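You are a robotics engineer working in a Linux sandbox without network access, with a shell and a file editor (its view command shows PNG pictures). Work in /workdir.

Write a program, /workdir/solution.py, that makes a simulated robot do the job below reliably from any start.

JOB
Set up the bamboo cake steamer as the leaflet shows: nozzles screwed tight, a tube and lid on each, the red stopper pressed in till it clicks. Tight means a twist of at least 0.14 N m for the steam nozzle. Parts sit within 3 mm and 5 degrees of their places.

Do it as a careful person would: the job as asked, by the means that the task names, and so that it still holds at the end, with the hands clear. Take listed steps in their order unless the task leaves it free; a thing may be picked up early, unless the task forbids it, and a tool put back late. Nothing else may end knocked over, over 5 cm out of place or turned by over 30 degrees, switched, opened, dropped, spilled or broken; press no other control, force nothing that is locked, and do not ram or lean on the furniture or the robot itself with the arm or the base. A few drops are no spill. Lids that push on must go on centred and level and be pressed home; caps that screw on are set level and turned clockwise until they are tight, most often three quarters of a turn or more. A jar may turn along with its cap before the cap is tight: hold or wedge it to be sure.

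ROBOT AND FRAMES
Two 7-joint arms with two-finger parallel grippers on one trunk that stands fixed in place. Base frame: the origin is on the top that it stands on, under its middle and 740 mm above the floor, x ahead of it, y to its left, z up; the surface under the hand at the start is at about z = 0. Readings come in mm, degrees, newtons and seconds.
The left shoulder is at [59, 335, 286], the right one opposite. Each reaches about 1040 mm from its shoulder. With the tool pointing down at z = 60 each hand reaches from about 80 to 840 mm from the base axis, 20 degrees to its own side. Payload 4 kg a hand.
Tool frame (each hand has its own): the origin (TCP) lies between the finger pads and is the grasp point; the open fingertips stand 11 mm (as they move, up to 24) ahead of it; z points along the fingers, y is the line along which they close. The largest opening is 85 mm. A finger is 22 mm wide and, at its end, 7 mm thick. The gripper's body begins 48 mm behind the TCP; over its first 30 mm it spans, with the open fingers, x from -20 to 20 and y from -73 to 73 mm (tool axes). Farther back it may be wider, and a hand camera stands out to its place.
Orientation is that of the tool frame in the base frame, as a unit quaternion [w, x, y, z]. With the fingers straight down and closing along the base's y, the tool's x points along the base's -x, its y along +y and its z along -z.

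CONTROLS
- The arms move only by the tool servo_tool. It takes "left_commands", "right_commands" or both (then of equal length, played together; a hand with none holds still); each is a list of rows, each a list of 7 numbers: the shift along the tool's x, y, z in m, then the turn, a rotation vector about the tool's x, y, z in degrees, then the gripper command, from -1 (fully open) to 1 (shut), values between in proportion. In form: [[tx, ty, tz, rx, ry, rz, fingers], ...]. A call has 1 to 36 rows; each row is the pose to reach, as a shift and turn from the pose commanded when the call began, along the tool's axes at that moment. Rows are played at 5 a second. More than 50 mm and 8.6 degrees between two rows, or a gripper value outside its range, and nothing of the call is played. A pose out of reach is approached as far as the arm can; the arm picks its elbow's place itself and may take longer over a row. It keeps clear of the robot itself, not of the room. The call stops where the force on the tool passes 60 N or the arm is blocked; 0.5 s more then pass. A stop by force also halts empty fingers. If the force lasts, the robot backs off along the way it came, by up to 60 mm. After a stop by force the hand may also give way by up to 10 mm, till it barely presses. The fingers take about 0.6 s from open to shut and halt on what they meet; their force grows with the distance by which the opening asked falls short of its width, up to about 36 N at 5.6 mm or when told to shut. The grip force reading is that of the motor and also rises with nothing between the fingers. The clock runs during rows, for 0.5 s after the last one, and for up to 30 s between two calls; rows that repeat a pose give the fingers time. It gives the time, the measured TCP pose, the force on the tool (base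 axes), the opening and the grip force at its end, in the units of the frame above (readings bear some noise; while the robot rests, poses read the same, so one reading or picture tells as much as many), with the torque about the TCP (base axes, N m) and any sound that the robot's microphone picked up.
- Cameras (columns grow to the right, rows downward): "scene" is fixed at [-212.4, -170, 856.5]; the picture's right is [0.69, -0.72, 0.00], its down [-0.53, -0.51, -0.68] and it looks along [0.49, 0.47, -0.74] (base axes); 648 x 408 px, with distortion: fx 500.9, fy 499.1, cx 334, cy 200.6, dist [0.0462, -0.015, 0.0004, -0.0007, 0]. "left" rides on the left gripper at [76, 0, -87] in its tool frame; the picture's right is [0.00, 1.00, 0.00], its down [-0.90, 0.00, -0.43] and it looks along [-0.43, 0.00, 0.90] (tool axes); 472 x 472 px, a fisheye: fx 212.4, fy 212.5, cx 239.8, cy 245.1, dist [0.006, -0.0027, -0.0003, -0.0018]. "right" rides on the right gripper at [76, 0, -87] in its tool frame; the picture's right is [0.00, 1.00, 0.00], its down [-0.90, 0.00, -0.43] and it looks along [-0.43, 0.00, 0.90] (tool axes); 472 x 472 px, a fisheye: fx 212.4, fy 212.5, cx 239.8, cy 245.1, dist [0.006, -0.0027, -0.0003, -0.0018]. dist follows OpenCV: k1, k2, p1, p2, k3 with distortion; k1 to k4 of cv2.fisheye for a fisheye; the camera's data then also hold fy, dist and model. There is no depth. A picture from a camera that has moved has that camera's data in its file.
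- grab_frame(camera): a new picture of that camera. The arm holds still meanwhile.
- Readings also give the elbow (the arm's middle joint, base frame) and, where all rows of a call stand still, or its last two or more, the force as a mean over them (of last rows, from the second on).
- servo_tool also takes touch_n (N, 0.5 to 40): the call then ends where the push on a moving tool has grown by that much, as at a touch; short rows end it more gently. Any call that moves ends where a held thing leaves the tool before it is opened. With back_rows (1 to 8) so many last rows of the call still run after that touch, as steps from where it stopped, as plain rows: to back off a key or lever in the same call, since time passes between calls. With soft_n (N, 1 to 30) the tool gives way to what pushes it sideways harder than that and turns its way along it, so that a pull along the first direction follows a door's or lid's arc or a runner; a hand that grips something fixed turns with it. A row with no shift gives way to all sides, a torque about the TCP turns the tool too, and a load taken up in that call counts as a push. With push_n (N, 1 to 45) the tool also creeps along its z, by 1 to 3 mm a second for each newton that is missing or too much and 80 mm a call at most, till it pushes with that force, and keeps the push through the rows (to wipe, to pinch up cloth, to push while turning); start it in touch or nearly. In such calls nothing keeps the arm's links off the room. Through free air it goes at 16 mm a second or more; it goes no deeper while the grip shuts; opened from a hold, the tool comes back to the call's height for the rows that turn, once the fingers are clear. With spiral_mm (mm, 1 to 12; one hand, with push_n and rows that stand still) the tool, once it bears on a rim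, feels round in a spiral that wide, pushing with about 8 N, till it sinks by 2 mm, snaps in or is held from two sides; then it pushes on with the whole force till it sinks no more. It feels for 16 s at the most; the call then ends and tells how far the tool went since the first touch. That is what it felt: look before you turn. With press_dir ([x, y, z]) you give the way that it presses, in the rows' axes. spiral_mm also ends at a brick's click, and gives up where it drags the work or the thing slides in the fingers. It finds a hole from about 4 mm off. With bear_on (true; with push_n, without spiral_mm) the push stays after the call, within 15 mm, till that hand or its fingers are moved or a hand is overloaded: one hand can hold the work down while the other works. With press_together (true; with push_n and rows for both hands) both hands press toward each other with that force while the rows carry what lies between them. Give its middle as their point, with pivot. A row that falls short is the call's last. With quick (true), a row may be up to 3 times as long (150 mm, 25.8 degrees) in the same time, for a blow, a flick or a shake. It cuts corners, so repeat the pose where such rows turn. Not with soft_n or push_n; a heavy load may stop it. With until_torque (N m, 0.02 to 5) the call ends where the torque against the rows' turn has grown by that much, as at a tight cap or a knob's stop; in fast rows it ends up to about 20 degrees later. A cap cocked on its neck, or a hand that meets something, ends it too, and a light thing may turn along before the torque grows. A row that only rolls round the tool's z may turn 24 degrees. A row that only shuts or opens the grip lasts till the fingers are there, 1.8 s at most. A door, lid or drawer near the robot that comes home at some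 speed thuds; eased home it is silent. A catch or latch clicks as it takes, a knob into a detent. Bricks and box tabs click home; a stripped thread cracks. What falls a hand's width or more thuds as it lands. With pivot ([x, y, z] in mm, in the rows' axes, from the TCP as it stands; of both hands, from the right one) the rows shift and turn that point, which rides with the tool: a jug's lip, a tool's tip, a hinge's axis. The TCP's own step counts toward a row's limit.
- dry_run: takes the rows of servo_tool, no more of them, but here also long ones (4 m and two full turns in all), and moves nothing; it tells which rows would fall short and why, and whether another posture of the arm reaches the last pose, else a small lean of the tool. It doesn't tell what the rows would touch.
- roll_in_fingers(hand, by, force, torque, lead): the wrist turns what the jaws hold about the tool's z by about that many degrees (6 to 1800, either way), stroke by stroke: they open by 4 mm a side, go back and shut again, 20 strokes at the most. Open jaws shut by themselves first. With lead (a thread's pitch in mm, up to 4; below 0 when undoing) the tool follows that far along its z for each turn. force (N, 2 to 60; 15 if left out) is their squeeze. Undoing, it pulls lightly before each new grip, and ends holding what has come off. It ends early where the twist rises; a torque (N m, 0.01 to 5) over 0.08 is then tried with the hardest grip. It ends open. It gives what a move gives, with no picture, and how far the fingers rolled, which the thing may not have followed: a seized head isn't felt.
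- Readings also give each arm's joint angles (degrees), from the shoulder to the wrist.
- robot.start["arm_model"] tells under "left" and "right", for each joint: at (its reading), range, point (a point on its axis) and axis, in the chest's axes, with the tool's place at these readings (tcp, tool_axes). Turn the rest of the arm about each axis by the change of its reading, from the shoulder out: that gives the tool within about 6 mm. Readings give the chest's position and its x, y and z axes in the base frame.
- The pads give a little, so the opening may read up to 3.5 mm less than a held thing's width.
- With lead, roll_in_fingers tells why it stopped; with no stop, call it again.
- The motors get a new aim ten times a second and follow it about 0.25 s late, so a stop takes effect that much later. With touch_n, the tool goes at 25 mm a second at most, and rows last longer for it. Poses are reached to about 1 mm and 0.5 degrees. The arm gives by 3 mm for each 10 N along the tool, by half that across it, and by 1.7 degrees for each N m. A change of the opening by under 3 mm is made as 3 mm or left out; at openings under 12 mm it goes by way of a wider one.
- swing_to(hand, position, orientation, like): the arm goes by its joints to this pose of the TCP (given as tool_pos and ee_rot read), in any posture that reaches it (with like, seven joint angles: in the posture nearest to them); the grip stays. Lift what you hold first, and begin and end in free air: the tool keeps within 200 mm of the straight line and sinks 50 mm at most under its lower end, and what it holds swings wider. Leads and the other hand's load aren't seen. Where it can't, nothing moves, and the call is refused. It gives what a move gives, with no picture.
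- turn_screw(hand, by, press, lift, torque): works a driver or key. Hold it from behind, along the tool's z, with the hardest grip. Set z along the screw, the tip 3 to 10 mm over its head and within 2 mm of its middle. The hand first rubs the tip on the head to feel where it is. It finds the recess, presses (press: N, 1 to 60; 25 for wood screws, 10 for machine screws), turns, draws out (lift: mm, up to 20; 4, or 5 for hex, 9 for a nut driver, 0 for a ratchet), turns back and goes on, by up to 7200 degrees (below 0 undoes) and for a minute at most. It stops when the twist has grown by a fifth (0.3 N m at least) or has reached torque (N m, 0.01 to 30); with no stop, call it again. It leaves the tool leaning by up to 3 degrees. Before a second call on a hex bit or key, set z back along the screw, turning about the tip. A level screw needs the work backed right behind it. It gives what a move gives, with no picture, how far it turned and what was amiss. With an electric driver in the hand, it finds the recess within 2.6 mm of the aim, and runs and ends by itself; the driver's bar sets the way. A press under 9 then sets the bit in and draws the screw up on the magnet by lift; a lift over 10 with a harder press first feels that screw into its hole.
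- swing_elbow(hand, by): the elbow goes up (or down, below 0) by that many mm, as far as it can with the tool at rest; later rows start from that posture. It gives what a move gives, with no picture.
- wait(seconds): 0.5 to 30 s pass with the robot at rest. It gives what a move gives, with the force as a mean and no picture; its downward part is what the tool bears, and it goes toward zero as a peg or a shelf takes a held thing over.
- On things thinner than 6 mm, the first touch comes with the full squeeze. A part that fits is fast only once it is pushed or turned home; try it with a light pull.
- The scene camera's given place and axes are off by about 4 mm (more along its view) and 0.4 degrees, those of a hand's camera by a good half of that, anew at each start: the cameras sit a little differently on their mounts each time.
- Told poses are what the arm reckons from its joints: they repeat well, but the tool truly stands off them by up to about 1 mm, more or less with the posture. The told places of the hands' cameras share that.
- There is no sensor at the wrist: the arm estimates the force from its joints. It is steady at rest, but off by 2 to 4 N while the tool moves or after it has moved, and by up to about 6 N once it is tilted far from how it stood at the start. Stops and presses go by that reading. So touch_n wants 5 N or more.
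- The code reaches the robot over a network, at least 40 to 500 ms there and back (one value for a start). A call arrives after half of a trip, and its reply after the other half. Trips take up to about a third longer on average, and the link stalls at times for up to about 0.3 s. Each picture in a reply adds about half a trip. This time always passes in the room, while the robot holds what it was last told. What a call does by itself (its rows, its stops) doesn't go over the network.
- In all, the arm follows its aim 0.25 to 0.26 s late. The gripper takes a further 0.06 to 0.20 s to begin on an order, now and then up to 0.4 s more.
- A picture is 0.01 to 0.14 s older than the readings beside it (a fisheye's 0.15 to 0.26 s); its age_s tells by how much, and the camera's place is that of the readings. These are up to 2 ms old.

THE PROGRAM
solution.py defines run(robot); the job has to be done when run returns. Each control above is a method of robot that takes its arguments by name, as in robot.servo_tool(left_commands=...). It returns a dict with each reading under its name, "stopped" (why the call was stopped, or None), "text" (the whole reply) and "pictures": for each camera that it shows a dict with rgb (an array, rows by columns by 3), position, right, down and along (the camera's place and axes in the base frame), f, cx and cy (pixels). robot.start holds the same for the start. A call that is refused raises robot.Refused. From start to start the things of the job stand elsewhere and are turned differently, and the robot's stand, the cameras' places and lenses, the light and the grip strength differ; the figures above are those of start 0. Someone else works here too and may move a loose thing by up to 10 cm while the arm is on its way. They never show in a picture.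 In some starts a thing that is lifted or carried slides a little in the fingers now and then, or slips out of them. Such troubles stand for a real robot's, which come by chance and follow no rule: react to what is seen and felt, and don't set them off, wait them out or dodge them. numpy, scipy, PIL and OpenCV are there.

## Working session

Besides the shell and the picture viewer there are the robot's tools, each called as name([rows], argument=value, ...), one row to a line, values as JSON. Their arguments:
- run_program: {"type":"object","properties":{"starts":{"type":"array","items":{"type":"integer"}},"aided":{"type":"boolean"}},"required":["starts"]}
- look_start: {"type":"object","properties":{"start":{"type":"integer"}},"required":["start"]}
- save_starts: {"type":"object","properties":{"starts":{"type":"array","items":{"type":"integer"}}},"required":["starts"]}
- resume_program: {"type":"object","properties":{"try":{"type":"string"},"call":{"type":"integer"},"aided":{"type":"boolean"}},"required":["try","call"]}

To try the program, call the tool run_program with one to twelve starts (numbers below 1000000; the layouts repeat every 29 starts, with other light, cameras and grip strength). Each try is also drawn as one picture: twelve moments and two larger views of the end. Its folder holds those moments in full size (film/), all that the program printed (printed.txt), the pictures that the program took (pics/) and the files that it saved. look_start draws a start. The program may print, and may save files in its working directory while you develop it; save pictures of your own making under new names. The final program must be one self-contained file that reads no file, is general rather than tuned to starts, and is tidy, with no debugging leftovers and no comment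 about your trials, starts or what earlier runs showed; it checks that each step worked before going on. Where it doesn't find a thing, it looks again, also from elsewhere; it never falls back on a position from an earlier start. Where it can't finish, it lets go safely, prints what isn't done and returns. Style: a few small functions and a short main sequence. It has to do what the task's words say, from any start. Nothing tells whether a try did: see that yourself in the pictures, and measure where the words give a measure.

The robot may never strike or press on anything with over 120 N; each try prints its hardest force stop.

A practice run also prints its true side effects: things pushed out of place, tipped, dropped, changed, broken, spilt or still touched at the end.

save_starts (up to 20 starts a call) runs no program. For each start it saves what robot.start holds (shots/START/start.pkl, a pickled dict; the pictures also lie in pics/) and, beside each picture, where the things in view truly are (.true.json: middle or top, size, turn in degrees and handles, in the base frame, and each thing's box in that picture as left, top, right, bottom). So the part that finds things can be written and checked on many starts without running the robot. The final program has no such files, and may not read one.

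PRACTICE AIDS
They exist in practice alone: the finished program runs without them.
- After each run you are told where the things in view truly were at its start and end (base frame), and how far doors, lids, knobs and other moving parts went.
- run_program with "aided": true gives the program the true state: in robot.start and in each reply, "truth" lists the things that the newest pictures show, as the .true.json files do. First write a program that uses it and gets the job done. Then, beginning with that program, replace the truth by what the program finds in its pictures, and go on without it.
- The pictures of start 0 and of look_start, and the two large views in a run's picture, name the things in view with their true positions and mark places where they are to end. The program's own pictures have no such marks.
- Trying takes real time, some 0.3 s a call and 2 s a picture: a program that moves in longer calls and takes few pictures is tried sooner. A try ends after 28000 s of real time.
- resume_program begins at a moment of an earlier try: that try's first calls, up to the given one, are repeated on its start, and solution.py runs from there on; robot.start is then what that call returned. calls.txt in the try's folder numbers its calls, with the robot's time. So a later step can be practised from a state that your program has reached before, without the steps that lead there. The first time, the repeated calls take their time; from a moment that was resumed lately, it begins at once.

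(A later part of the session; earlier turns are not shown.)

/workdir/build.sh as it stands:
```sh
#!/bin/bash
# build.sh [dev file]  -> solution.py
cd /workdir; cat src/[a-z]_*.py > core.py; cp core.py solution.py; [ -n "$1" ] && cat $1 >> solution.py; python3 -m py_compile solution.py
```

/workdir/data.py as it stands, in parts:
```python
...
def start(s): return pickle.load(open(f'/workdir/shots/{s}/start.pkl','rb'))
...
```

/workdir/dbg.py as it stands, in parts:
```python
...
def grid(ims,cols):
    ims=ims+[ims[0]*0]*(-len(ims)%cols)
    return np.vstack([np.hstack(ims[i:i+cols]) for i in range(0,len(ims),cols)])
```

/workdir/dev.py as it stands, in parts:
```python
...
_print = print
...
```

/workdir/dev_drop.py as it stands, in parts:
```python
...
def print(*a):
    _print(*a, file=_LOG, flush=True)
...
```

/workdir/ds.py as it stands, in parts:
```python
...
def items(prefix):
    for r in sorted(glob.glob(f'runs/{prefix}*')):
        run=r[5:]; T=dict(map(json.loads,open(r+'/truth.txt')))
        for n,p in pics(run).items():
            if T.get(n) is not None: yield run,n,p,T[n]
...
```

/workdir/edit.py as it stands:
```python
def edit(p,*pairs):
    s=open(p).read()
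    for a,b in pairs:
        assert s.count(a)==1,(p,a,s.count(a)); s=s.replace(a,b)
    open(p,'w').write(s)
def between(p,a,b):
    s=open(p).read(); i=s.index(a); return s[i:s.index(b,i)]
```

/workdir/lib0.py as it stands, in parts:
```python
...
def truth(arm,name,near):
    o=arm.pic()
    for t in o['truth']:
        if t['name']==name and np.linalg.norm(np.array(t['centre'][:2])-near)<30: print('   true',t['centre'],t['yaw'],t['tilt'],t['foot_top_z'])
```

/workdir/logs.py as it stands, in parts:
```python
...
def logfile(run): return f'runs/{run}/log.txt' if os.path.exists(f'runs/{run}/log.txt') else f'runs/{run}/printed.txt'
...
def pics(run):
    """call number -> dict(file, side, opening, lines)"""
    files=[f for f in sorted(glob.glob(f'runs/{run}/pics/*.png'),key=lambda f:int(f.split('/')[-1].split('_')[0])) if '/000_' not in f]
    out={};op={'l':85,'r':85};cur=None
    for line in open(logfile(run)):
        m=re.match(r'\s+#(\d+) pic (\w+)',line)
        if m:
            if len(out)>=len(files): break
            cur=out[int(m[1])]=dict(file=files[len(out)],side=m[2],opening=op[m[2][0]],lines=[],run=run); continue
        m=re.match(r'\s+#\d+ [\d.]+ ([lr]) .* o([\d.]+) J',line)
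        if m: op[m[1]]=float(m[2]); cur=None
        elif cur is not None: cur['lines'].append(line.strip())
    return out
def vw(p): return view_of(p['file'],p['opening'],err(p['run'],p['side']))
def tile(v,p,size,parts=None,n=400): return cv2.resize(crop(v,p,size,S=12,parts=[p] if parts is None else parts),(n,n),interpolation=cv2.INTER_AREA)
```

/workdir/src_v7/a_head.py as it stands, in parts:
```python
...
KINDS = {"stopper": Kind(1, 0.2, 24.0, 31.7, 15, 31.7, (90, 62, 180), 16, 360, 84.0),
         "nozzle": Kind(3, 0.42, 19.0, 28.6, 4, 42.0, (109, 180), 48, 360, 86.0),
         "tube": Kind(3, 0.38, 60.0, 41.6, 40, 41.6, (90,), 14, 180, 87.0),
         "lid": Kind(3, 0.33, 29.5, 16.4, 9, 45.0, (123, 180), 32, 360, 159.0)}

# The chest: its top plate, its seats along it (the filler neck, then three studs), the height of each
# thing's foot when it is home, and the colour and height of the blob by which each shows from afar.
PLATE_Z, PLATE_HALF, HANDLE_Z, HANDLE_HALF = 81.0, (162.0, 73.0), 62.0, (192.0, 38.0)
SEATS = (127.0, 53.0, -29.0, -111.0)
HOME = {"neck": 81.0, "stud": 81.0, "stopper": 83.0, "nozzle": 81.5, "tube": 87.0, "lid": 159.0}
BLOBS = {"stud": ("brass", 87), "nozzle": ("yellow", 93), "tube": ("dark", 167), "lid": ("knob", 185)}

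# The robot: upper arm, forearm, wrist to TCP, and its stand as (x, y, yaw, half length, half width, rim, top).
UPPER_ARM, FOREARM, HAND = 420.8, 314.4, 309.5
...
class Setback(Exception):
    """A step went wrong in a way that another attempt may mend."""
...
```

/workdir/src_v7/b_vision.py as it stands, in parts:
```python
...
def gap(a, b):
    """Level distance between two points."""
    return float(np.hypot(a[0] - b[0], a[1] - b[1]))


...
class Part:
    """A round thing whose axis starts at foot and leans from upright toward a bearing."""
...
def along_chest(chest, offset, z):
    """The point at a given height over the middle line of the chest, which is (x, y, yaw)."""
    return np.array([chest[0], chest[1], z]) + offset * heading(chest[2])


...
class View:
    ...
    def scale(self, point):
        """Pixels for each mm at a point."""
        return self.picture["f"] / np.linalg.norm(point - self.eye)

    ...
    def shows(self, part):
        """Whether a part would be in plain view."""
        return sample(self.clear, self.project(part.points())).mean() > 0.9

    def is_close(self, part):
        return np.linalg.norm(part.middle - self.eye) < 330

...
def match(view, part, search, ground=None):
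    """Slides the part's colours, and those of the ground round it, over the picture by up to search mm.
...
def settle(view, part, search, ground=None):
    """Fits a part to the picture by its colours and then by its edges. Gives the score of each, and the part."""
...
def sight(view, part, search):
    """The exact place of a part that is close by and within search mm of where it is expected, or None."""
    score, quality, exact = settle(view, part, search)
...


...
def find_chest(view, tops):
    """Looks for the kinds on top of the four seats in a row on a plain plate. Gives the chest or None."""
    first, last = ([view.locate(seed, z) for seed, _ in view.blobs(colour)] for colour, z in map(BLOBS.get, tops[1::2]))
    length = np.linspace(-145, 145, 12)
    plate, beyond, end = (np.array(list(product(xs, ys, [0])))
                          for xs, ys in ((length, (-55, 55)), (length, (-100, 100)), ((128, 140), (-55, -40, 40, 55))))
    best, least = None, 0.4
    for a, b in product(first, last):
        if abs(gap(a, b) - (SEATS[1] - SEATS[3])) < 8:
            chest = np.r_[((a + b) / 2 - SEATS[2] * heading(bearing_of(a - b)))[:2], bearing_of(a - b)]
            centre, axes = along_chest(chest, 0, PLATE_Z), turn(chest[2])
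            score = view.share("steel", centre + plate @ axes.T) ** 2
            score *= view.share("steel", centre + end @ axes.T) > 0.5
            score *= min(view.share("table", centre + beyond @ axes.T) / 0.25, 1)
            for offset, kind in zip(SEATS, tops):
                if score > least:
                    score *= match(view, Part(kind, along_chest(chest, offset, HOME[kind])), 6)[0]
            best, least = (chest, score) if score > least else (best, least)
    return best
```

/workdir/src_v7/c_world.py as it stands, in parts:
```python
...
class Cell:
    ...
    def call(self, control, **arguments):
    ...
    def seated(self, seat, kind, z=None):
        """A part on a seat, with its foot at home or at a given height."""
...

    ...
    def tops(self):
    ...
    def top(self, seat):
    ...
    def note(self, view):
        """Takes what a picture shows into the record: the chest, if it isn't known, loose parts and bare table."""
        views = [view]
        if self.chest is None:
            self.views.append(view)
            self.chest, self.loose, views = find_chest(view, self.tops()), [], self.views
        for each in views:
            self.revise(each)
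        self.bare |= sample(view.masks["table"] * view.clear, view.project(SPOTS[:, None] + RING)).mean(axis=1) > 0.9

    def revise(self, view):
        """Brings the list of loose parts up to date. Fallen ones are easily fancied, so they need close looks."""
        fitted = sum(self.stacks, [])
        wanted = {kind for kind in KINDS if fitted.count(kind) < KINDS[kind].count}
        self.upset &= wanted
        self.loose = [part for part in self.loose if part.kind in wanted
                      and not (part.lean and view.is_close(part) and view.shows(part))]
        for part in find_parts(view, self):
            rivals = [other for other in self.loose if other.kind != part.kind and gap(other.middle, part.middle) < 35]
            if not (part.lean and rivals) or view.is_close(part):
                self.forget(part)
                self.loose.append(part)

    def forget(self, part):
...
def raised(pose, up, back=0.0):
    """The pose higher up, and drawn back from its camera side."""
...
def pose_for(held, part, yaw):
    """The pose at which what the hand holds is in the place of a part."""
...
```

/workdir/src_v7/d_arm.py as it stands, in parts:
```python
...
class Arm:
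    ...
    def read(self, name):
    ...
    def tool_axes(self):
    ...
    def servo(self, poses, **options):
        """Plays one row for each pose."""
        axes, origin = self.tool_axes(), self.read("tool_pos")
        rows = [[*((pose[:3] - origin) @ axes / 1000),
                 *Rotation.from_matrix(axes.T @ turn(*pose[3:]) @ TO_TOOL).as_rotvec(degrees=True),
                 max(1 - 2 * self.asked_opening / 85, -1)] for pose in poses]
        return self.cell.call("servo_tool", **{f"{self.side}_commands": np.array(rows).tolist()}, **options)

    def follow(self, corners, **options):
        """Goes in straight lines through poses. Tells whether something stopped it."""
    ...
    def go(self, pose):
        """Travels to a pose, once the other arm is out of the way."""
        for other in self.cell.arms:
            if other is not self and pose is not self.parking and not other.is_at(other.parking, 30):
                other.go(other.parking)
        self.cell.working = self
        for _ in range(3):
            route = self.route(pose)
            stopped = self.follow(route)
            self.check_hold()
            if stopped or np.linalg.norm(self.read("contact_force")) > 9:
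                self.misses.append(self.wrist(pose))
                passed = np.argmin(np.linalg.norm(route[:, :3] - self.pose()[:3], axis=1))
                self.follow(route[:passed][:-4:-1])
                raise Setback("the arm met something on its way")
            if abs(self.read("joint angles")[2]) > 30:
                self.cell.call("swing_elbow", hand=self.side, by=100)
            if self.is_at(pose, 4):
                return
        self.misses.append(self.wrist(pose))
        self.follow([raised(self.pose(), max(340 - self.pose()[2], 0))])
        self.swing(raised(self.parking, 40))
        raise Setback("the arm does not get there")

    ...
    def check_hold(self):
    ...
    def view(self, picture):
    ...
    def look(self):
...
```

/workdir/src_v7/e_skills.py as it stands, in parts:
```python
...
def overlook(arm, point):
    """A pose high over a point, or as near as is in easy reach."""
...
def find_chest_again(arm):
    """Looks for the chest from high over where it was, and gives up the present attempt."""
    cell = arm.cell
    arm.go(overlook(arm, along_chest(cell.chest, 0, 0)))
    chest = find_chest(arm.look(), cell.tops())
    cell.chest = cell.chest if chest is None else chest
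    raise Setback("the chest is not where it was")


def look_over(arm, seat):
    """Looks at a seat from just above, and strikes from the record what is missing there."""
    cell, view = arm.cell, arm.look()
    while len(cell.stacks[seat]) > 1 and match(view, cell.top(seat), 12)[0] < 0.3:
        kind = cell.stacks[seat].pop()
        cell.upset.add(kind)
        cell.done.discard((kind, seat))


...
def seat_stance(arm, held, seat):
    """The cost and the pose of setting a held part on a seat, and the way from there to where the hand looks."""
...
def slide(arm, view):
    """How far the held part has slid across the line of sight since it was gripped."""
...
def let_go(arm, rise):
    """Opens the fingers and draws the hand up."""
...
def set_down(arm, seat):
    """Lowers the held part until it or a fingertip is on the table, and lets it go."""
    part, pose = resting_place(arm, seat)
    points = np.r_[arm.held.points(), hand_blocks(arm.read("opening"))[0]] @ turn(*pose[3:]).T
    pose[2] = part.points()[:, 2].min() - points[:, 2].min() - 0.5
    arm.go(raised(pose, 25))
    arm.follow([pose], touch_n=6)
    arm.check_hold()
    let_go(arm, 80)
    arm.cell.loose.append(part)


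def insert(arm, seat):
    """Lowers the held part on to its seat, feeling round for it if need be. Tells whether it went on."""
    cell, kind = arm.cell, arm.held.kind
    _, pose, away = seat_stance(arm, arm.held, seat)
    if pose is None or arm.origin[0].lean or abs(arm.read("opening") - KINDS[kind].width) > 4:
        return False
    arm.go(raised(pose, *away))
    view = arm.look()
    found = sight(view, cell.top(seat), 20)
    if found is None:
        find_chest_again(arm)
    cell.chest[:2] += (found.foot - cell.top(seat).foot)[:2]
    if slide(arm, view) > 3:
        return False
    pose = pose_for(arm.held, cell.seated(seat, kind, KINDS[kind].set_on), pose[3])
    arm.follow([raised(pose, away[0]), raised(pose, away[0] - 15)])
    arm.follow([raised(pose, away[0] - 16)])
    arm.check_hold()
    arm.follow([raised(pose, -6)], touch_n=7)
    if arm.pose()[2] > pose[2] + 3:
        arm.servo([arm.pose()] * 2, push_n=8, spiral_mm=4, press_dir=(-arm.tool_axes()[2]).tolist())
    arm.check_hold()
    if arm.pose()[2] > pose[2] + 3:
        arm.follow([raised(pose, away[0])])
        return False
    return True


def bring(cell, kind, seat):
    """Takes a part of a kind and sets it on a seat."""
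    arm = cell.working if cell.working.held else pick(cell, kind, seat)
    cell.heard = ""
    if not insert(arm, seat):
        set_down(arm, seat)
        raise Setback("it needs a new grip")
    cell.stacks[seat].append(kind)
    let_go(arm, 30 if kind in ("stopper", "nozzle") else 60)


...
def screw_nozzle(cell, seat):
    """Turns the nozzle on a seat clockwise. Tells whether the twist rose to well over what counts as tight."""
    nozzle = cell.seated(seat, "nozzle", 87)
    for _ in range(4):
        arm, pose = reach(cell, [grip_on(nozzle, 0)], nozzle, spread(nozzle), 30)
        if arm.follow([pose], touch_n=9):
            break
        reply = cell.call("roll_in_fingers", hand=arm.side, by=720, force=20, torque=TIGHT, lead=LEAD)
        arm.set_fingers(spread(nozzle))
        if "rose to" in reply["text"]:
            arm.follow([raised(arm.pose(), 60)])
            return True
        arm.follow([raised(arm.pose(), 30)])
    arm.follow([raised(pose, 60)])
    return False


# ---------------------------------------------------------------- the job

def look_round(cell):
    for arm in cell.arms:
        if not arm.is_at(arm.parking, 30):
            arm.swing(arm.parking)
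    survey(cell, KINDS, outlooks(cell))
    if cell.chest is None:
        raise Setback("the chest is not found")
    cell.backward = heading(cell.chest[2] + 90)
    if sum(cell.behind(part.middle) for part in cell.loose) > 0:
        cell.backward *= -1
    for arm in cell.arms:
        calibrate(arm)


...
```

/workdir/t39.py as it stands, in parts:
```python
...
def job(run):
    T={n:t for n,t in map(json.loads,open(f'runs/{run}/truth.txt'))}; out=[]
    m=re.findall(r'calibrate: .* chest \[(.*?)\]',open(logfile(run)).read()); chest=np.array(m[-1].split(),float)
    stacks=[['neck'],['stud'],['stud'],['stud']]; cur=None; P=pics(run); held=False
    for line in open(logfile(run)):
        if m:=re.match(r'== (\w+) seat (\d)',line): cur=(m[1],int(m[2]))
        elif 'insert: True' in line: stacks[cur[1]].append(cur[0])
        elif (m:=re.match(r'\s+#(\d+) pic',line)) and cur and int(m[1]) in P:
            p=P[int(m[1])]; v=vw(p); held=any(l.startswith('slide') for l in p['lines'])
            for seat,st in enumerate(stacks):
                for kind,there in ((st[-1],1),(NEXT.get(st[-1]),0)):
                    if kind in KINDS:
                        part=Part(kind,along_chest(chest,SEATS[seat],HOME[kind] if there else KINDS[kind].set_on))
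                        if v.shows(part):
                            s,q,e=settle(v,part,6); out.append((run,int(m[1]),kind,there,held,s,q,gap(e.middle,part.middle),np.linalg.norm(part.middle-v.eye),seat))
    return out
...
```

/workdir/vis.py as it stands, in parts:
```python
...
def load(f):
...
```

```bash
cd /workdir && cat > /tmp/e.py <<'E'
import sys; sys.path.insert(0,'/workdir')
from edit import *
edit('src/a_head.py',
('''BLOBS = {"stud": ("brass", 87), "nozzle": ("yellow", 93), "tube": ("dark", 167), "lid": ("knob", 185)}
''','''BLOBS = {"stud": ("brass", 87), "nozzle": ("yellow", 93), "tube": ("dark", 167), "lid": ("knob", 185)}
TAKES = {"neck": "stopper", "stud": "nozzle", "nozzle": "tube", "tube": "lid"}
'''),
('''# The chest: its top plate, its seats along it (the filler neck, then three studs), the height of each
# thing's foot when it is home, and the colour and height of the blob by which each shows from afar.
''','''# The chest: its top plate, its seats along it (the filler neck, then three studs), the height of each
# thing's foot when it is home, the colour and height of the blob by which each shows from afar, and
# what goes on each.
'''))
edit('src/b_vision.py',
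('''                    score *= match(view, Part(kind, along_chest(chest, offset, HOME[kind])), 6)[0]
''','''                    colours, quality, _ = settle(view, Part(kind, along_chest(chest, offset, HOME[kind])), 6)
                    score *= colours * (quality > 0.35)
'''))
edit('src/c_world.py',
('''        for each in views:
            self.revise(each)
''','''        if self.upset:
            self.note_landings(view)
        for each in views:
            self.revise(each)
'''),
('''    def revise(self, view):
''','''    def note_landings(self, view):
        """A part that slipped out may have landed on a seat. If it is to be made fast it stays, else it is set anew."""
        for seat, kind in enumerate(map(TAKES.get, self.tops())):
            part = self.seated(seat, kind, KINDS[kind].set_on) if kind in self.upset else None
            if part and view.is_close(part) and view.shows(part):
                score, quality, part = settle(view, part, 6)
                if score * quality > 0.4:
                    self.forget(part)
                    self.stacks[seat] += [kind] * (kind in FASTENINGS)
                    self.loose += [part] * (kind not in FASTENINGS)

    def revise(self, view):
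'''))
edit('src/d_arm.py',
('''        return self.cell.call("servo_tool", **{f"{self.side}_commands": np.array(rows).tolist()}, **options)
''','''        reply = self.cell.call("servo_tool", **{f"{self.side}_commands": np.array(rows).tolist()}, **options)
        self.check_hold()
        return reply
'''),
('''            stopped = self.follow(route)
            self.check_hold()
            if stopped or np.linalg.norm(self.read("contact_force")) > 9:
''','''            if self.follow(route) or np.linalg.norm(self.read("contact_force")) > 9:
'''))
E
python /tmp/e.py; grep -n "check_hold\|find_chest_again\|fasten" src/*.py
```

```text
src/d_arm.py:121:        self.check_hold()
src/d_arm.py:168:    def check_hold(self):
src/e_skills.py:49:        find_chest_again(arm)
src/e_skills.py:53:def find_chest_again(arm):
src/e_skills.py:154:    arm.check_hold()
src/e_skills.py:221:    arm.check_hold()
src/e_skills.py:236:        find_chest_again(arm)
src/e_skills.py:243:    arm.check_hold()
src/e_skills.py:247:    arm.check_hold()
src/e_skills.py:330:    fasten = {"stopper": press_stopper, "nozzle": screw_nozzle}.get(kind)
src/e_skills.py:331:    fast = fasten is None or fasten(cell, seat)
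```

```bash
cd /workdir && cat > /tmp/e.py <<'E'
import sys; sys.path.insert(0,'/workdir')
from edit import *
edit('src/c_world.py',
(between('src/c_world.py','    def note_landings','    def revise'),
'''    def note_landings(self, view):
        """A part that slipped out may have landed on a seat. A tube or a lid there is to be set on anew."""
        for seat, kind in enumerate(map(TAKES.get, self.tops())):
            part = self.seated(seat, kind, KINDS[kind].set_on) if kind in self.upset else None
            if part and view.is_close(part) and view.shows(part):
                score, quality, part = settle(view, part, 6)
                if score * quality > 0.4:
                    self.forget(part)
                    if kind in FASTENINGS:
                        self.stacks[seat].append(kind)
                        raise Setback(f"a {kind} has landed on a seat")
                    self.loose.append(part)

'''),
('''        if self.upset:
            self.note_landings(view)
        for each''','''        self.note_landings(view)
        for each'''))
p='src/e_skills.py'
edit(p,
('''> 1:
        find_chest_again(arm)
''','''> 1:
        raise Setback("the chest is not where it was")
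'''),
(between(p,'def find_chest_again','def look_over'),
'''def find_chest_again(arm):
    """Looks for the chest from high over where it is thought to be. Tells whether it is found."""
    cell = arm.cell
    for offset in (0, -90, 90):
        arm.go(overlook(arm, along_chest(cell.chest, offset, 0)))
        chest = find_chest(arm.look(), cell.tops())
        if chest is not None:
            cell.chest = chest
            return True
    return False


'''),
('''    arm.follow([pose], touch_n=6)
    arm.check_hold()
''','''    arm.follow([pose], touch_n=6)
'''),
(between(p,'def insert','def bring'),
'''def lower(arm, pose, height):
    """Lowers the held part from a height to a pose, feeling round on the seat's rim. Tells whether it got there."""
    arm.follow([raised(pose, height)])
    if not arm.follow([raised(pose, height - 16)], touch_n=10):
        arm.follow([raised(pose, -6)], touch_n=7)
        if arm.pose()[2] > pose[2] + 3:
            arm.servo([arm.pose()] * 2, push_n=8, spiral_mm=4, press_dir=(-arm.tool_axes()[2]).tolist())
    if arm.pose()[2] > pose[2] + 3:
        arm.follow([raised(pose, height)])
        return False
    return True


def insert(arm, seat):
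    """Sights a seat and the held part, and sets the part on. Tells whether it went on."""
    cell, kind = arm.cell, arm.held.kind
    _, pose, away = seat_stance(arm, arm.held, seat)
    if pose is None or arm.origin[0].lean or abs(arm.read("opening") - KINDS[kind].width) > 4:
        return False
    arm.go(raised(pose, *away))
    view = arm.look()
    found = sight(view, cell.top(seat), 20)
    if found is None:
        find_chest_again(arm)
        return False
    cell.chest[:2] += (found.foot - cell.top(seat).foot)[:2]
    pose = pose_for(arm.held, cell.seated(seat, kind, KINDS[kind].set_on), pose[3])
    return slide(arm, view) < 3 and lower(arm, pose, away[0])


'''),
('''    if cell.chest is None:
        raise Setback("the chest is not found")
''','''    if cell.chest is None or not find_chest_again(min(cell.arms, key=lambda arm: gap(arm.shoulder, cell.chest))):
        cell.chest = None
        raise Setback("the chest is not found")
'''),
('''        bring(cell, kind, seat)
    fasten = {"stopper": press_stopper, "nozzle": screw_nozzle}.get(kind)
    fast = fasten is None or fasten(cell, seat)
''','''        bring(cell, kind, seat)
    elif cell.working.held:
        set_down(cell.working, seat)
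    fast = kind not in FASTENINGS or FASTENINGS[kind](cell, seat)
'''),
('''    arm.follow([raised(pose, 60)])
    return False

''','''    arm.follow([raised(pose, 60)])
    return False


FASTENINGS = {"stopper": press_stopper, "nozzle": screw_nozzle}

'''),
('''let_go(arm, 30 if kind in ("stopper", "nozzle") else 60)''','''let_go(arm, 30 if kind in FASTENINGS else 60)'''))
E
python /tmp/e.py && ./build.sh && cat > t41.py <<'E'
import pickle,numpy as np
R=pickle.load(open('hyps.pkl','rb'))
sc=lambda h:h['score']*all(q>.35 for q in h['qs'])
T=[(f,max((h for h in H if h['ok']),key=sc)) for f,H in R.items() if any(h['ok'] for h in H)]
for lo,hi in ((0,100),(100,150),(150,250),(250,600)):
    A=[sc(h) for f,h in T if lo<=h['dist']<hi and h['h']>350]; B=[h['score'] for f,h in T if lo<=h['dist']<hi and h['h']>350]
    print(lo,hi,len(A),'new',np.mean(np.array(A)>.4).round(2),'old',np.mean(np.array(B)>.4).round(2))
print([(f[-34:],np.round(h['qs'],2),round(h['score'],2)) for f,h in T if h['dist']<150 and h['h']>350 and sc(h)<.4][:12])
print(sorted([round(sc(h),2) for H in R.values() for h in H if not h['ok']])[-8:])
E
python t41.py
```

```text
0 100 86 new 1.0 old 1.0
100 150 51 new 0.98 old 1.0
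150 250 109 new 1.0 old 1.0
250 600 92 new 0.74 old 0.78
[('uns/020_start154/pics/012_left.png', array([0.3 , 0.97, 0.96, 0.94]), np.float64(0.9))]
[np.float64(0.26), np.float64(0.26), np.float64(0.27), np.float64(0.27), np.float64(0.28), np.float64(0.28), np.float64(0.29), np.float64(0.31)]
```

```bash
cd /workdir && python - <<'E'
import pickle,numpy as np
R=pickle.load(open('hyps.pkl','rb'))
sc=lambda h:h['score']*all(q>.35 for q in h['qs'])
T=[(f,max((h for h in H if h['ok']),key=sc)) for f,H in R.items() if any(h['ok'] for h in H)]
for lo,hi in ((0,100),(100,150),(150,250),(250,600)):
    print(lo,hi,np.percentile([sc(h) for f,h in T if lo<=h['dist']<hi and h['h']>350],[0,2,5,25,50]).round(2))
E
sed -i 's/best, least = None, 0.4$/best, least = None, 0.5/' src/b_vision.py; grep -n "best, least = None" src/b_vision.py
cat > drop2.py <<'E'

# ======================= forced drops over the seat
_D = dict(rng=None, plan=None, n={}, bad=set())
_lower = lower
def lower(arm, pose, height):
    cell, kind = arm.cell, arm.held.kind
    if _D['rng'] is None:
        _D['rng'] = rng = np.random.default_rng(int(cell.robot.start['pictures']['left']['rgb'].sum()))
        _D['plan'] = {('stopper', 1), ('nozzle', int(rng.integers(1, 4))), ('tube', int(rng.integers(1, 4))), ('lid', int(rng.integers(1, 4)))}
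    rng = _D['rng']; _D['n'][kind] = _D['n'].get(kind, 0) + 1
    if (kind, _D['n'][kind]) in _D['plan']:
        t = rng.uniform(-14, 10); print('DROP', kind, round(t))
        arm.follow([raised(pose, height, max(t, 0))])
        arm.follow([raised(pose, height + min(t, 0), max(t, 0))])
        key = arm.side + '_commands'
        cell.call('servo_tool', **{key: [[0, 0, 0, 0, 0, 0, 1 - 2 * (arm.read('opening') + 8) / 85]] * 2})
        cell.readings['stopped'] = 'left the tool'
        arm.asked_opening = arm.read('opening')
        arm.check_hold()
    return _lower(arm, pose, height)
_persist = persist
def persist(cell, step, *a):
    if step is fit and a[1] in _D['bad']:
        cell.done.add(a); return True
    ok = _persist(cell, step, *a)
    if step is fit and not ok:
        print('FAILED', *a); _print('FAILED', *a); _D['bad'].add(a[1]); cell.done.add(a)
        if cell.working.held: _persist(cell, stand_back)
        return True
    return ok
ATTEMPTS = 8
E
ls dev*.py src/*.py; cat dev.py drop2.py > dev_drop2.py; ./build.sh dev_drop2.py
```

```text
0 100 [0.62 0.74 0.78 0.89 0.96]
100 150 [0.   0.77 0.78 0.89 0.93]
150 250 [0.44 0.69 0.76 0.83 0.91]
250 600 [0.   0.   0.   0.39 0.6 ]
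326:    best, least = None, 0.5
dev.py
dev_drop.py
src/a_head.py
src/b_vision.py
src/c_world.py
src/d_arm.py
src/e_skills.py
```

run_program(starts=[208,210,155,300,301,302,303,304], aided=true)

```text
start 208: the program ran to its end; ended at 782 s after 475 calls; force stops 0; side effects: none; picture: runs/023_start208/film.png
truly, at the start (base frame, mm): steam chest middle [450.0, 155.0, 48.0], turned 82.0 degrees; bamboo tube middle [233.0, 621.0, 40.0], turned -144.0 degrees; tube lid middle [247.0, -158.0, 17.0], turned -9.0 degrees; bamboo tube middle [165.0, 288.0, 40.0], turned 57.0 degrees; tube lid middle [278.0, 288.0, 17.0], turned -61.0 degrees; bamboo tube middle [273.0, 56.0, 40.0], turned 148.0 degrees; tube lid middle [197.0, 423.0, 17.0], turned 155.0 degrees; steam nozzle middle [458.0, 507.0, 14.0], turned -165.0 degrees; steam nozzle middle [151.0, 200.0, 14.0], turned 47.0 degrees; steam nozzle middle [48.0, 172.0, 14.0], turned 100.0 degrees; filler stopper middle [278.0, 209.0, 15.0], turned 179.0 degrees; grated palm sugar jar middle [710.0, 620.0, 55.0], turned -96.0 degrees; coarse rice flour box middle [730.0, 750.0, 80.0], turned -82.0 degrees; leaflet middle [690.0, 282.0, 133.0], turned -89.0 degrees
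truly, at the end (base frame, mm): steam chest middle [450.0, 155.0, 48.0], turned 82.0 degrees; bamboo tube middle [233.0, 621.0, 40.0], turned -144.0 degrees; tube lid middle [457.0, 207.0, 175.0], turned 39.0 degrees; bamboo tube middle [165.0, 288.0, 40.0], turned 57.0 degrees; tube lid middle [278.0, 288.0, 17.0], turned -61.0 degrees; bamboo tube middle [457.0, 207.0, 126.0], turned 148.0 degrees; tube lid middle [197.0, 423.0, 17.0], turned 155.0 degrees; steam nozzle middle [458.0, 507.0, 14.0], turned -165.0 degrees; steam nozzle middle [457.0, 207.0, 95.0], turned 58.0 degrees; steam nozzle middle [439.0, 102.0, 101.0], turned -56.0 degrees; filler stopper middle [469.0, 275.0, 107.0], turned -9.0 degrees; grated palm sugar jar middle [710.0, 620.0, 55.0], turned -96.0 degrees
FAILED stopper 0
FAILED nozzle 3
FAILED nozzle 2

start 210: the program ran to its end; ended at 843 s after 306 calls; force stops 1, the hardest at 77 N; side effects: none; picture: runs/023_start210/film.png
truly, at the start (base frame, mm): steam chest middle [389.0, -17.0, 48.0], turned -100.0 degrees; bamboo tube middle [240.0, 174.0, 40.0], turned -114.0 degrees; tube lid middle [217.0, -67.0, 17.0], turned 86.0 degrees; bamboo tube middle [415.0, 280.0, 40.0], turned -111.0 degrees; tube lid middle [137.0, 107.0, 17.0], turned 12.0 degrees; bamboo tube middle [393.0, -350.0, 40.0], turned -147.0 degrees; tube lid middle [365.0, 453.0, 17.0], turned -12.0 degrees; steam nozzle middle [37.0, 121.0, 14.0], turned 28.0 degrees; steam nozzle middle [293.0, -305.0, 14.0], turned 37.0 degrees; steam nozzle middle [183.0, 254.0, 14.0], turned 119.0 degrees; filler stopper middle [348.0, 274.0, 15.0], turned 177.0 degrees; coarse rice flour box middle [730.0, 500.0, 80.0], turned -82.0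 degrees; grated palm sugar jar middle [710.0, 370.0, 55.0], turned -96.0 degrees; leaflet middle [654.0, 59.0, 133.0], turned -89.0 degrees
truly, at the end (base frame, mm): steam chest middle [389.0, -17.0, 48.0], turned -100.0 degrees; bamboo tube middle [394.0, 13.0, 126.0], turned -126.0 degrees; tube lid middle [380.0, -68.0, 175.0], turned 140.0 degrees; bamboo tube middle [408.0, 94.0, 126.0], turned -158.0 degrees; tube lid middle [395.0, 13.0, 175.0], turned 33.0 degrees; bamboo tube middle [380.0, -68.0, 126.0], turned -78.0 degrees; tube lid middle [409.0, 94.0, 175.0], turned -85.0 degrees; steam nozzle middle [394.0, 12.0, 95.0], turned -56.0 degrees; steam nozzle middle [380.0, -68.0, 95.0], turned 9.0 degrees; filler stopper middle [367.0, -141.0, 98.0], turned 115.0 degrees; kopitiam cup middle [697.0, -532.0, 33.0], turned -60.0 degrees; coarse rice flour box middle [730.0, 500.0, 80.0], turned -82.0 degrees

start 155: the program ran to its end; ended at 949 s after 364 calls; force stops 0; side effects: none; picture: runs/023_start155/film.png
truly, at the start (base frame, mm): steam chest middle [390.0, -76.0, 48.0], turned 90.0 degrees; bamboo tube middle [436.0, 240.0, 40.0], turned -101.0 degrees; tube lid middle [241.0, -80.0, 17.0], turned -102.0 degrees; bamboo tube middle [277.0, 226.0, 40.0], turned -150.0 degrees; tube lid middle [130.0, -118.0, 17.0], turned -139.0 degrees; bamboo tube middle [419.0, -322.0, 40.0], turned -178.0 degrees; tube lid middle [201.0, 84.0, 17.0], turned 55.0 degrees; steam nozzle middle [404.0, 338.0, 14.0], turned -153.0 degrees; steam nozzle middle [237.0, -5.0, 14.0], turned -68.0 degrees; steam nozzle middle [114.0, -9.0, 14.0], turned 179.0 degrees; filler stopper middle [96.0, 89.0, 15.0], turned 37.0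 degrees; leaflet middle [631.0, 36.0, 133.0], turned -81.0 degrees
truly, at the end (base frame, mm): steam chest middle [390.0, -76.0, 48.0], turned 90.0 degrees; bamboo tube middle [390.0, -24.0, 126.0], turned 4.0 degrees; tube lid middle [389.0, -106.0, 175.0], turned -72.0 degrees; bamboo tube middle [390.0, -106.0, 126.0], turned -175.0 degrees; tube lid middle [389.0, -188.0, 175.0], turned -129.0 degrees; bamboo tube middle [390.0, -188.0, 126.0], turned -167.0 degrees; tube lid middle [389.0, -24.0, 175.0], turned 66.0 degrees; steam nozzle middle [390.0, -24.0, 95.0], turned -153.0 degrees; steam nozzle middle [390.0, -106.0, 95.0], turned -34.0 degrees; steam nozzle middle [390.0, -188.0, 95.0], turned -137.0 degrees; filler stopper middle [391.0, 50.0, 98.0], turned 11.0 degrees; kopitiam cup middle [697.0, -582.0, 33.0], turned -60.0 degrees; coarse rice flour box middle [730.0, 450.0, 80.0], turned -82.0 degrees

start 300: the program ran to its end; ended at 898 s after 435 calls; force stops 0; side effects: none; picture: runs/023_start300/film.png
truly, at the start (base frame, mm): steam chest middle [390.0, -76.0, 48.0], turned 90.0 degrees; bamboo tube middle [436.0, 240.0, 40.0], turned -101.0 degrees; tube lid middle [241.0, -80.0, 17.0], turned -102.0 degrees; bamboo tube middle [277.0, 226.0, 40.0], turned -150.0 degrees; tube lid middle [130.0, -118.0, 17.0], turned -139.0 degrees; bamboo tube middle [419.0, -322.0, 40.0], turned -178.0 degrees; tube lid middle [201.0, 84.0, 17.0], turned 55.0 degrees; steam nozzle middle [404.0, 338.0, 14.0], turned -153.0 degrees; steam nozzle middle [237.0, -5.0, 14.0], turned -68.0 degrees; steam nozzle middle [114.0, -9.0, 14.0], turned 179.0 degrees; filler stopper middle [96.0, 89.0, 15.0], turned 37.0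 degrees; leaflet middle [631.0, 36.0, 133.0], turned -81.0 degrees
truly, at the end (base frame, mm): steam chest middle [390.0, -76.0, 48.0], turned 90.0 degrees; bamboo tube middle [429.0, 250.0, 40.0], turned -92.0 degrees; tube lid middle [390.0, -107.0, 175.0], turned -140.0 degrees; bamboo tube middle [390.0, -106.0, 126.0], turned -179.0 degrees; tube lid middle [391.0, -189.0, 175.0], turned -99.0 degrees; bamboo tube middle [390.0, -188.0, 126.0], turned -150.0 degrees; tube lid middle [201.0, 84.0, 17.0], turned 55.0 degrees; steam nozzle middle [366.0, 8.0, 95.0], turned -84.0 degrees; steam nozzle middle [390.0, -106.0, 95.0], turned -69.0 degrees; steam nozzle middle [390.0, -188.0, 95.0], turned 127.0 degrees; filler stopper middle [391.0, 50.0, 98.0], turned 8.0 degrees; kopitiam cup middle [697.0, -582.0, 33.0], turned -60.0 degrees; coarse rice flour box middle [730.0, 450.0, 80.0], turned -82.0 degrees
FAILED nozzle 1

start 301: the program ran to its end; ended at 906 s after 348 calls; force stops 0; side effects: none; picture: runs/023_start301/film.png
truly, at the start (base frame, mm): steam chest middle [400.0, -64.0, 48.0], turned 97.0 degrees; bamboo tube middle [423.0, 227.0, 40.0], turned 175.0 degrees; tube lid middle [214.0, -408.0, 17.0], turned 142.0 degrees; bamboo tube middle [233.0, 240.0, 40.0], turned 100.0 degrees; tube lid middle [371.0, -491.0, 17.0], turned -91.0 degrees; bamboo tube middle [218.0, -214.0, 40.0], turned 46.0 degrees; tube lid middle [355.0, 337.0, 17.0], turned 124.0 degrees; steam nozzle middle [202.0, 25.0, 14.0], turned -120.0 degrees; steam nozzle middle [193.0, -109.0, 14.0], turned -24.0 degrees; steam nozzle middle [130.0, -15.0, 14.0], turned 160.0 degrees; filler stopper middle [188.0, 100.0, 15.0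], turned -12.0 degrees; leaflet middle [664.0, -98.0, 133.0], turned -96.0 degrees; grated palm sugar jar middle [710.0, 320.0, 55.0], turned -96.0 degrees; kopitiam cup middle [697.0, -582.0, 33.0], turned -60.0 degrees
truly, at the end (base frame, mm): steam chest middle [400.0, -64.0, 48.0], turned 97.0 degrees; bamboo tube middle [403.0, -94.0, 126.0], turned 149.0 degrees; tube lid middle [403.0, -95.0, 175.0], turned 109.0 degrees; bamboo tube middle [393.0, -13.0, 126.0], turned 90.0 degrees; tube lid middle [414.0, -176.0, 175.0], turned -46.0 degrees; bamboo tube middle [413.0, -175.0, 126.0], turned 92.0 degrees; tube lid middle [393.0, -13.0, 175.0], turned 96.0 degrees; steam nozzle middle [414.0, -175.0, 95.0], turned 8.0 degrees; filler stopper middle [384.0, 61.0, 98.0], turned 176.0 degrees; kopitiam cup middle [697.0, -582.0, 33.0], turned -60.0 degrees; coarse rice flour box middle [730.0, 450.0, 80.0], turned -82.0 degrees

start 302: the program ran to its end; ended at 1395 s after 573 calls; force stops 0; side effects: putu tube1 on the floor; picture: runs/023_start302/film.png
truly, at the start (base frame, mm): steam chest middle [417.0, 164.0, 48.0], turned 85.0 degrees; bamboo tube middle [231.0, 398.0, 40.0], turned -7.0 degrees; tube lid middle [351.0, -273.0, 17.0], turned 28.0 degrees; bamboo tube middle [129.0, 435.0, 40.0], turned 70.0 degrees; tube lid middle [341.0, -81.0, 17.0], turned -81.0 degrees; bamboo tube middle [55.0, 149.0, 40.0], turned -149.0 degrees; tube lid middle [282.0, 474.0, 17.0], turned 63.0 degrees; steam nozzle middle [221.0, 165.0, 14.0], turned 46.0 degrees; steam nozzle middle [259.0, 88.0, 14.0], turned -43.0 degrees; steam nozzle middle [160.0, 274.0, 14.0], turned 99.0 degrees; filler stopper middle [454.0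, -172.0, 15.0], turned -3.0 degrees; leaflet middle [662.0, 219.0, 133.0], turned -92.0 degrees
truly, at the end (base frame, mm): steam chest middle [417.0, 164.0, 48.0], turned 85.0 degrees; bamboo tube middle [422.0, 215.0, 126.0], turned 75.0 degrees; tube lid middle [409.0, 53.0, 175.0], turned 60.0 degrees; bamboo tube middle [-824.0, -47.0, -719.0], turned 19.0 degrees; tube lid middle [422.0, 215.0, 175.0], turned -34.0 degrees; bamboo tube middle [408.0, 53.0, 126.0], turned 162.0 degrees; tube lid middle [282.0, 474.0, 17.0], turned 63.0 degrees; steam nozzle middle [415.0, 134.0, 95.0], turned -163.0 degrees; steam nozzle middle [408.0, 52.0, 95.0], turned -43.0 degrees; steam nozzle middle [422.0, 216.0, 95.0], turned 76.0 degrees; filler stopper middle [428.0, 290.0, 98.0], turned 65.0 degrees; grated palm sugar jar middle [710.0, 520.0, 55.0], turned -96.0 degrees; coarse rice flour box middle [730.0, 650.0, 80.0], turned -82.0 degrees
FAILED tube 2

start 303: the program ran to its end; ended at 685 s after 307 calls; force stops 0; side effects: none; picture: runs/023_start303/film.png
truly, at the start (base frame, mm): steam chest middle [335.0, -62.0, 48.0], turned 84.0 degrees; bamboo tube middle [257.0, 314.0, 40.0], turned 60.0 degrees; tube lid middle [257.0, -322.0, 17.0], turned 162.0 degrees; bamboo tube middle [497.0, 205.0, 40.0], turned -117.0 degrees; tube lid middle [117.0, 22.0, 17.0], turned -111.0 degrees; bamboo tube middle [190.0, -318.0, 40.0], turned 177.0 degrees; tube lid middle [258.0, 240.0, 17.0], turned 169.0 degrees; steam nozzle middle [357.0, 243.0, 14.0], turned -128.0 degrees; steam nozzle middle [137.0, -64.0, 14.0], turned -167.0 degrees; steam nozzle middle [67.0, 168.0, 14.0], turned -18.0 degrees; filler stopper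 middle [136.0, 138.0, 15.0], turned -157.0 degrees; leaflet middle [584.0, -104.0, 133.0], turned -86.0 degrees; grated palm sugar jar middle [710.0, 320.0, 55.0], turned -96.0 degrees
truly, at the end (base frame, mm): steam chest middle [335.0, -62.0, 48.0], turned 84.0 degrees; bamboo tube middle [257.0, 314.0, 40.0], turned 60.0 degrees; tube lid middle [324.0, -175.0, 175.0], turned -173.0 degrees; bamboo tube middle [332.0, -91.0, 126.0], turned 99.0 degrees; tube lid middle [331.0, -92.0, 175.0], turned -175.0 degrees; bamboo tube middle [323.0, -174.0, 126.0], turned -166.0 degrees; tube lid middle [258.0, 240.0, 17.0], turned 169.0 degrees; steam nozzle middle [310.0, -9.0, 95.0], turned 65.0 degrees; steam nozzle middle [332.0, -92.0, 95.0], turned -45.0 degrees; filler stopper middle [348.0, 63.0, 98.0], turned 164.0 degrees; kopitiam cup middle [697.0, -582.0, 33.0], turned -60.0 degrees; coarse rice flour box middle [730.0, 450.0, 80.0], turned -82.0 degrees
FAILED nozzle 1

start 304: the program ran to its end; ended at 804 s after 307 calls; force stops 0; side effects: none; picture: runs/023_start304/film.png
truly, at the start (base frame, mm): steam chest middle [457.0, 116.0, 48.0], turned -90.0 degrees; bamboo tube middle [297.0, 252.0, 40.0], turned -26.0 degrees; tube lid middle [177.0, -87.0, 17.0], turned 1.0 degrees; bamboo tube middle [356.0, 408.0, 40.0], turned 144.0 degrees; tube lid middle [145.0, -150.0, 17.0], turned 87.0 degrees; bamboo tube middle [513.0, -143.0, 40.0], turned -110.0 degrees; tube lid middle [123.0, 143.0, 17.0], turned -175.0 degrees; steam nozzle middle [244.0, 484.0, 14.0], turned -38.0 degrees; steam nozzle middle [280.0, 125.0, 14.0], turned -112.0 degrees; steam nozzle middle [194.0, 263.0, 14.0], turned -124.0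 degrees; filler stopper middle [315.0, -130.0, 15.0], turned -40.0 degrees
truly, at the end (base frame, mm): steam chest middle [457.0, 116.0, 48.0], turned -90.0 degrees; bamboo tube middle [457.0, 147.0, 126.0], turned -30.0 degrees; tube lid middle [456.0, 147.0, 175.0], turned 89.0 degrees; bamboo tube middle [457.0, 228.0, 126.0], turned 98.0 degrees; tube lid middle [456.0, 65.0, 175.0], turned 149.0 degrees; bamboo tube middle [456.0, 65.0, 126.0], turned -90.0 degrees; tube lid middle [457.0, 228.0, 175.0], turned -112.0 degrees; steam nozzle middle [457.0, 228.0, 95.0], turned -119.0 degrees; steam nozzle middle [456.0, 64.0, 95.0], turned -123.0 degrees; steam nozzle middle [457.0, 146.0, 95.0], turned -165.0 degrees; filler stopper middle [456.0, -10.0, 98.0], turned -64.0 degrees; grated palm sugar jar middle [710.0, 520.0, 55.0], turned -96.0 degrees; coarse rice flour box middle [730.0, 650.0, 80.0], turned -82.0 degrees
```

```bash
cd /workdir; python ev.py 023 stopper,nozzle,tube,lid 330
```

```text
023_start155
   stopper 0 c94,89r |LOST c126,32r DROP |LOST |a stopper has landed on a seat
   nozzle 3 c113,-9r put240,-180L0 o28.5 | c244,-177l DROP |LOST |a nozzle has landed on a seat
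   tube 2 c276,226l DROP |LOST c389,-107^l IN
   tube 1 c434,239l put240,0L0 o41.1 | #241T(260,-5,21,90) c258,-4/L90rh-110 put330,180L90 o40.5 | #258T(330,177,21,90) c330,177/L90lh50 put180,-210L0 o40.8 | #277T(180,-211,40,180) c178,-211l IN
   lid 3 c129,-118l DROP |LOST c388,-189^l IN
023_start208
   stopper 0 c279,208l DROP |LOST #58T(469,276,107,83) |a stopper has landed on a seat |it is not fast #93T(469,275,107,83) |it is not fast #106T(469,276,107,83) |it is not fast #119T(469,275,107,83) |it is not fast FAILED
   nozzle 3 c54,174r DROP |LOST #162T(433,57,103,30) |a nozzle has landed on a seat |it is not fast FAILED
   nozzle 2 c466,53^r |LOST #334T(438,103,101,21) |a nozzle has landed on a seat |it is not fast #361T(439,103,101,21) |it is not fast FAILED
   nozzle 1 c151,201r #391T(439,103,101,21) IN #413T(439,102,101,20)
   lid 1 c246,-158l |LOST c273,115l IN
023_start210
   stopper 0 c347,271r DROP |LOST #58T(367,-138,103,21) |a stopper has landed on a seat #71T(366,-138,103,20) |it is not fast
   nozzle 3 c182,255r DROP |LOST |a nozzle has landed on a seat
   tube 3 c414,281l DROP |LOST c409,93^l IN
   lid 1 c219,-66l DROP |LOST c380,-68^l IN
023_start300
   stopper 0 c95,88r DROP |LOST #53T(482,212,15,180) c482,210r c483,212/L180rh-150 put270,-360L90 o31.9 | #73T(276,-375,15,62) c276,-375/L62lh-30 put270,-330L0 o31.5 | c271,-329r IN
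   nozzle 1 c404,340l DROP |LOST #182T(377,-20,103,30) |a nozzle has landed on a seat |it is not fast FAILED
   lid 2 c242,-80l DROP |LOST c391,-106^l IN
023_start301
   stopper 0 c188,99r DROP |LOST #54T(328,52,96,180) c329,56^r c327,52^/L180rh-130 put330,-360L90 o32.0 | #73T(334,-358,16,90) c334,-359/L90lh-50 put270,-60L0 o31.6 | c265,-63l IN
   nozzle 2 c130,-15l SPIRAL IN
   nozzle 1 c201,24l DROP |LOST |a nozzle has landed on a seat
   tube 3 c218,-216l DROP |LOST c414,-177^l IN
   lid 1 c355,335l |LOST c388,255l DROP |LOST c393,-14^l IN
023_start302
   stopper 0 c452,-168l DROP |LOST c448,226^/L180rh-130 put360,-180L90 o31.2 | #82T(360,-180,16,90) c360,-179/L90lh-50 put390,-150L0 o33.6 | c387,-155l SPIRAL IN
   nozzle 2 c222,166l |LOST c251,216l DROP |LOST #188T(413,143,103,30) |a nozzle has landed on a seat
   tube 2 c231,396l put270,150L0 o41.6 | c269,151l |LOST #279T(227,151,21,90) c227,152/L90rh-60 put270,60L90 o40.4 | #298T(272,61,21,90) c272,61/L90rh-50 put270,60L0 |LOST #308T(48,238,21,90) c128,433l put210,360L0 o40.8 | c210,361r DROP |LOST #340T(48,238,21,90),(-580,37,-719,90) #345T(48,238,21,90),(-824,-47,-719,90) c46,236/L90rh-110 p...50 put270,210L0 o40.4 | FAILED
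   tube 1 c264,207l #511T(-824,-47,-719,90) IN
   lid 1 c341,-82l DROP |LOST c423,218^l IN
023_start303
   stopper 0 c132,139r DROP |LOST #59T(346,66,103,23) |a stopper has landed on a seat
   nozzle 1 c356,244r DROP |LOST #139T(327,-17,103,29) c325,-17^/L109rh-90 |a nozzle has landed on a seat |it is not fast FAILED
   tube 2 c497,206l DROP |LOST c333,-94^l IN
   lid 2 c118,25l DROP |LOST c333,-92^l IN
023_start304
   stopper 0 c315,-129r |LOST c354,-219r DROP |LOST #60T(456,-6,103,22) |a stopper has landed on a seat |it is not fast
   nozzle 3 c244,485l DROP |LOST |a nozzle has landed on a seat
   tube 2 c299,252l DROP |LOST c457,146^l IN
   lid 2 c176,-87l DROP |LOST c457,148^l IN
```

```bash
cd /workdir && ./build.sh && cat > t42.py <<'E'
from logs import *
import pickle
N={'bamboo tube':'tube','tube lid':'lid','steam nozzle':'nozzle','filler stopper':'stopper'}
out=[]
for run in [r[5:] for r in sorted(glob.glob('runs/023*'))]:
    T={n:t for n,t in map(json.loads,open(f'runs/{run}/truth.txt'))}; P=pics(run)
    m=re.findall(r'calibrate: .* chest \[(.*?)\]',open(logfile(run)).read()); chest=np.array(m[-1].split(),float)
    left=0
    for line in open(logfile(run)):
        if m:=re.match(r'== (\w+) seat (\d)',line): cur=(m[1],int(m[2]))
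        elif line.startswith('DROP'): left=2
        elif (m:=re.match(r'\s+#(\d+) pic',line)) and left:
            left-=1; n=int(m[1]); seat=along_chest(chest,SEATS[cur[1]],0)
            t=[t for t in T[n] if N.get(t['name'])==cur[0] and gap(t['centre'],seat)<30]
            if t and n in P:
                t=t[0]; out.append(dict(p=P[n],n=n,kind=cur[0],seat=cur[1],chest=chest,centre=t['centre'],tilt=t['tilt'],off=np.array(t['centre'][:2])-seat[:2]))
pickle.dump(out,open('perch.pkl','wb'))
ims=[]
for o in out:
    if o['kind'] in('stopper','nozzle') or o['tilt']>2:
        print(o['p']['run'][9:],o['n'],o['kind'],o['centre'][2],o['tilt'],o['off'],o['p']['opening'])
        v=vw(o['p']); part=Part(o['kind'],along_chest(o['chest'],SEATS[o['seat']],KINDS[o['kind']].set_on))
        im=tile(v,part,int(90*v.scale(part.middle)),n=250); cv2.putText(im,f"{o['p']['run'][9:]} #{o['n']} {o['tilt']}",(2,14),0,.5,(0,255,255),1); ims.append(im)
cv2.imwrite('/tmp/a.png',grid(ims,6))
E
python t42.py
```

```text
155 64 stopper 99.0 0 [0.5 0.1] 60.0
155 68 stopper 99.0 0 [0.5 0.1] 60.0
155 109 nozzle 99.0 0 [1.6 0.1] 59.7
155 113 nozzle 99.0 0 [1.6 0.1] 59.7
208 58 stopper 107.0 83 [ 2.2 -5.2] 60.5
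208 61 stopper 107.0 83 [ 2.2 -5.2] 60.5
208 162 nozzle 103.0 30 [-2.3 11.7] 59.9
208 166 nozzle 103.0 30 [-2.3 11.7] 59.9
210 58 stopper 103.0 21 [1.3 3.3] 60.3
210 62 stopper 103.0 21 [1.3 3.3] 59.9
210 158 nozzle 99.0 0 [-0.2  0.1] 60.7
210 162 nozzle 99.0 0 [-0.2  0.1] 60.7
300 182 nozzle 103.0 30 [-13.8   4.3] 60.4
300 186 nozzle 103.0 30 [-13.8   4.3] 60.4
301 176 nozzle 99.0 0 [ 1.3 -1.1] 60.4
301 180 nozzle 99.0 0 [ 1.3 -1.1] 60.4
302 188 nozzle 103.0 30 [-2.   9.1] 59.6
302 192 nozzle 103.0 30 [-2.   9.1] 59.6
303 59 stopper 103.0 23 [-1.7  2.2] 60.5
303 63 stopper 103.0 23 [-1.7  2.2] 60.5
303 139 nozzle 103.0 29 [-12.9  -7.2] 60.5
303 142 nozzle 103.0 29 [-12.9  -7.2] 64.3
304 60 stopper 103.0 22 [-0.1  3.1] 60.3
304 64 stopper 103.0 22 [-0.1  3.1] 60.3
304 158 nozzle 99.0 0 [-0.4 -0.9] 60.3
304 162 nozzle 99.0 0 [-0.4 -0.9] 60.3
```

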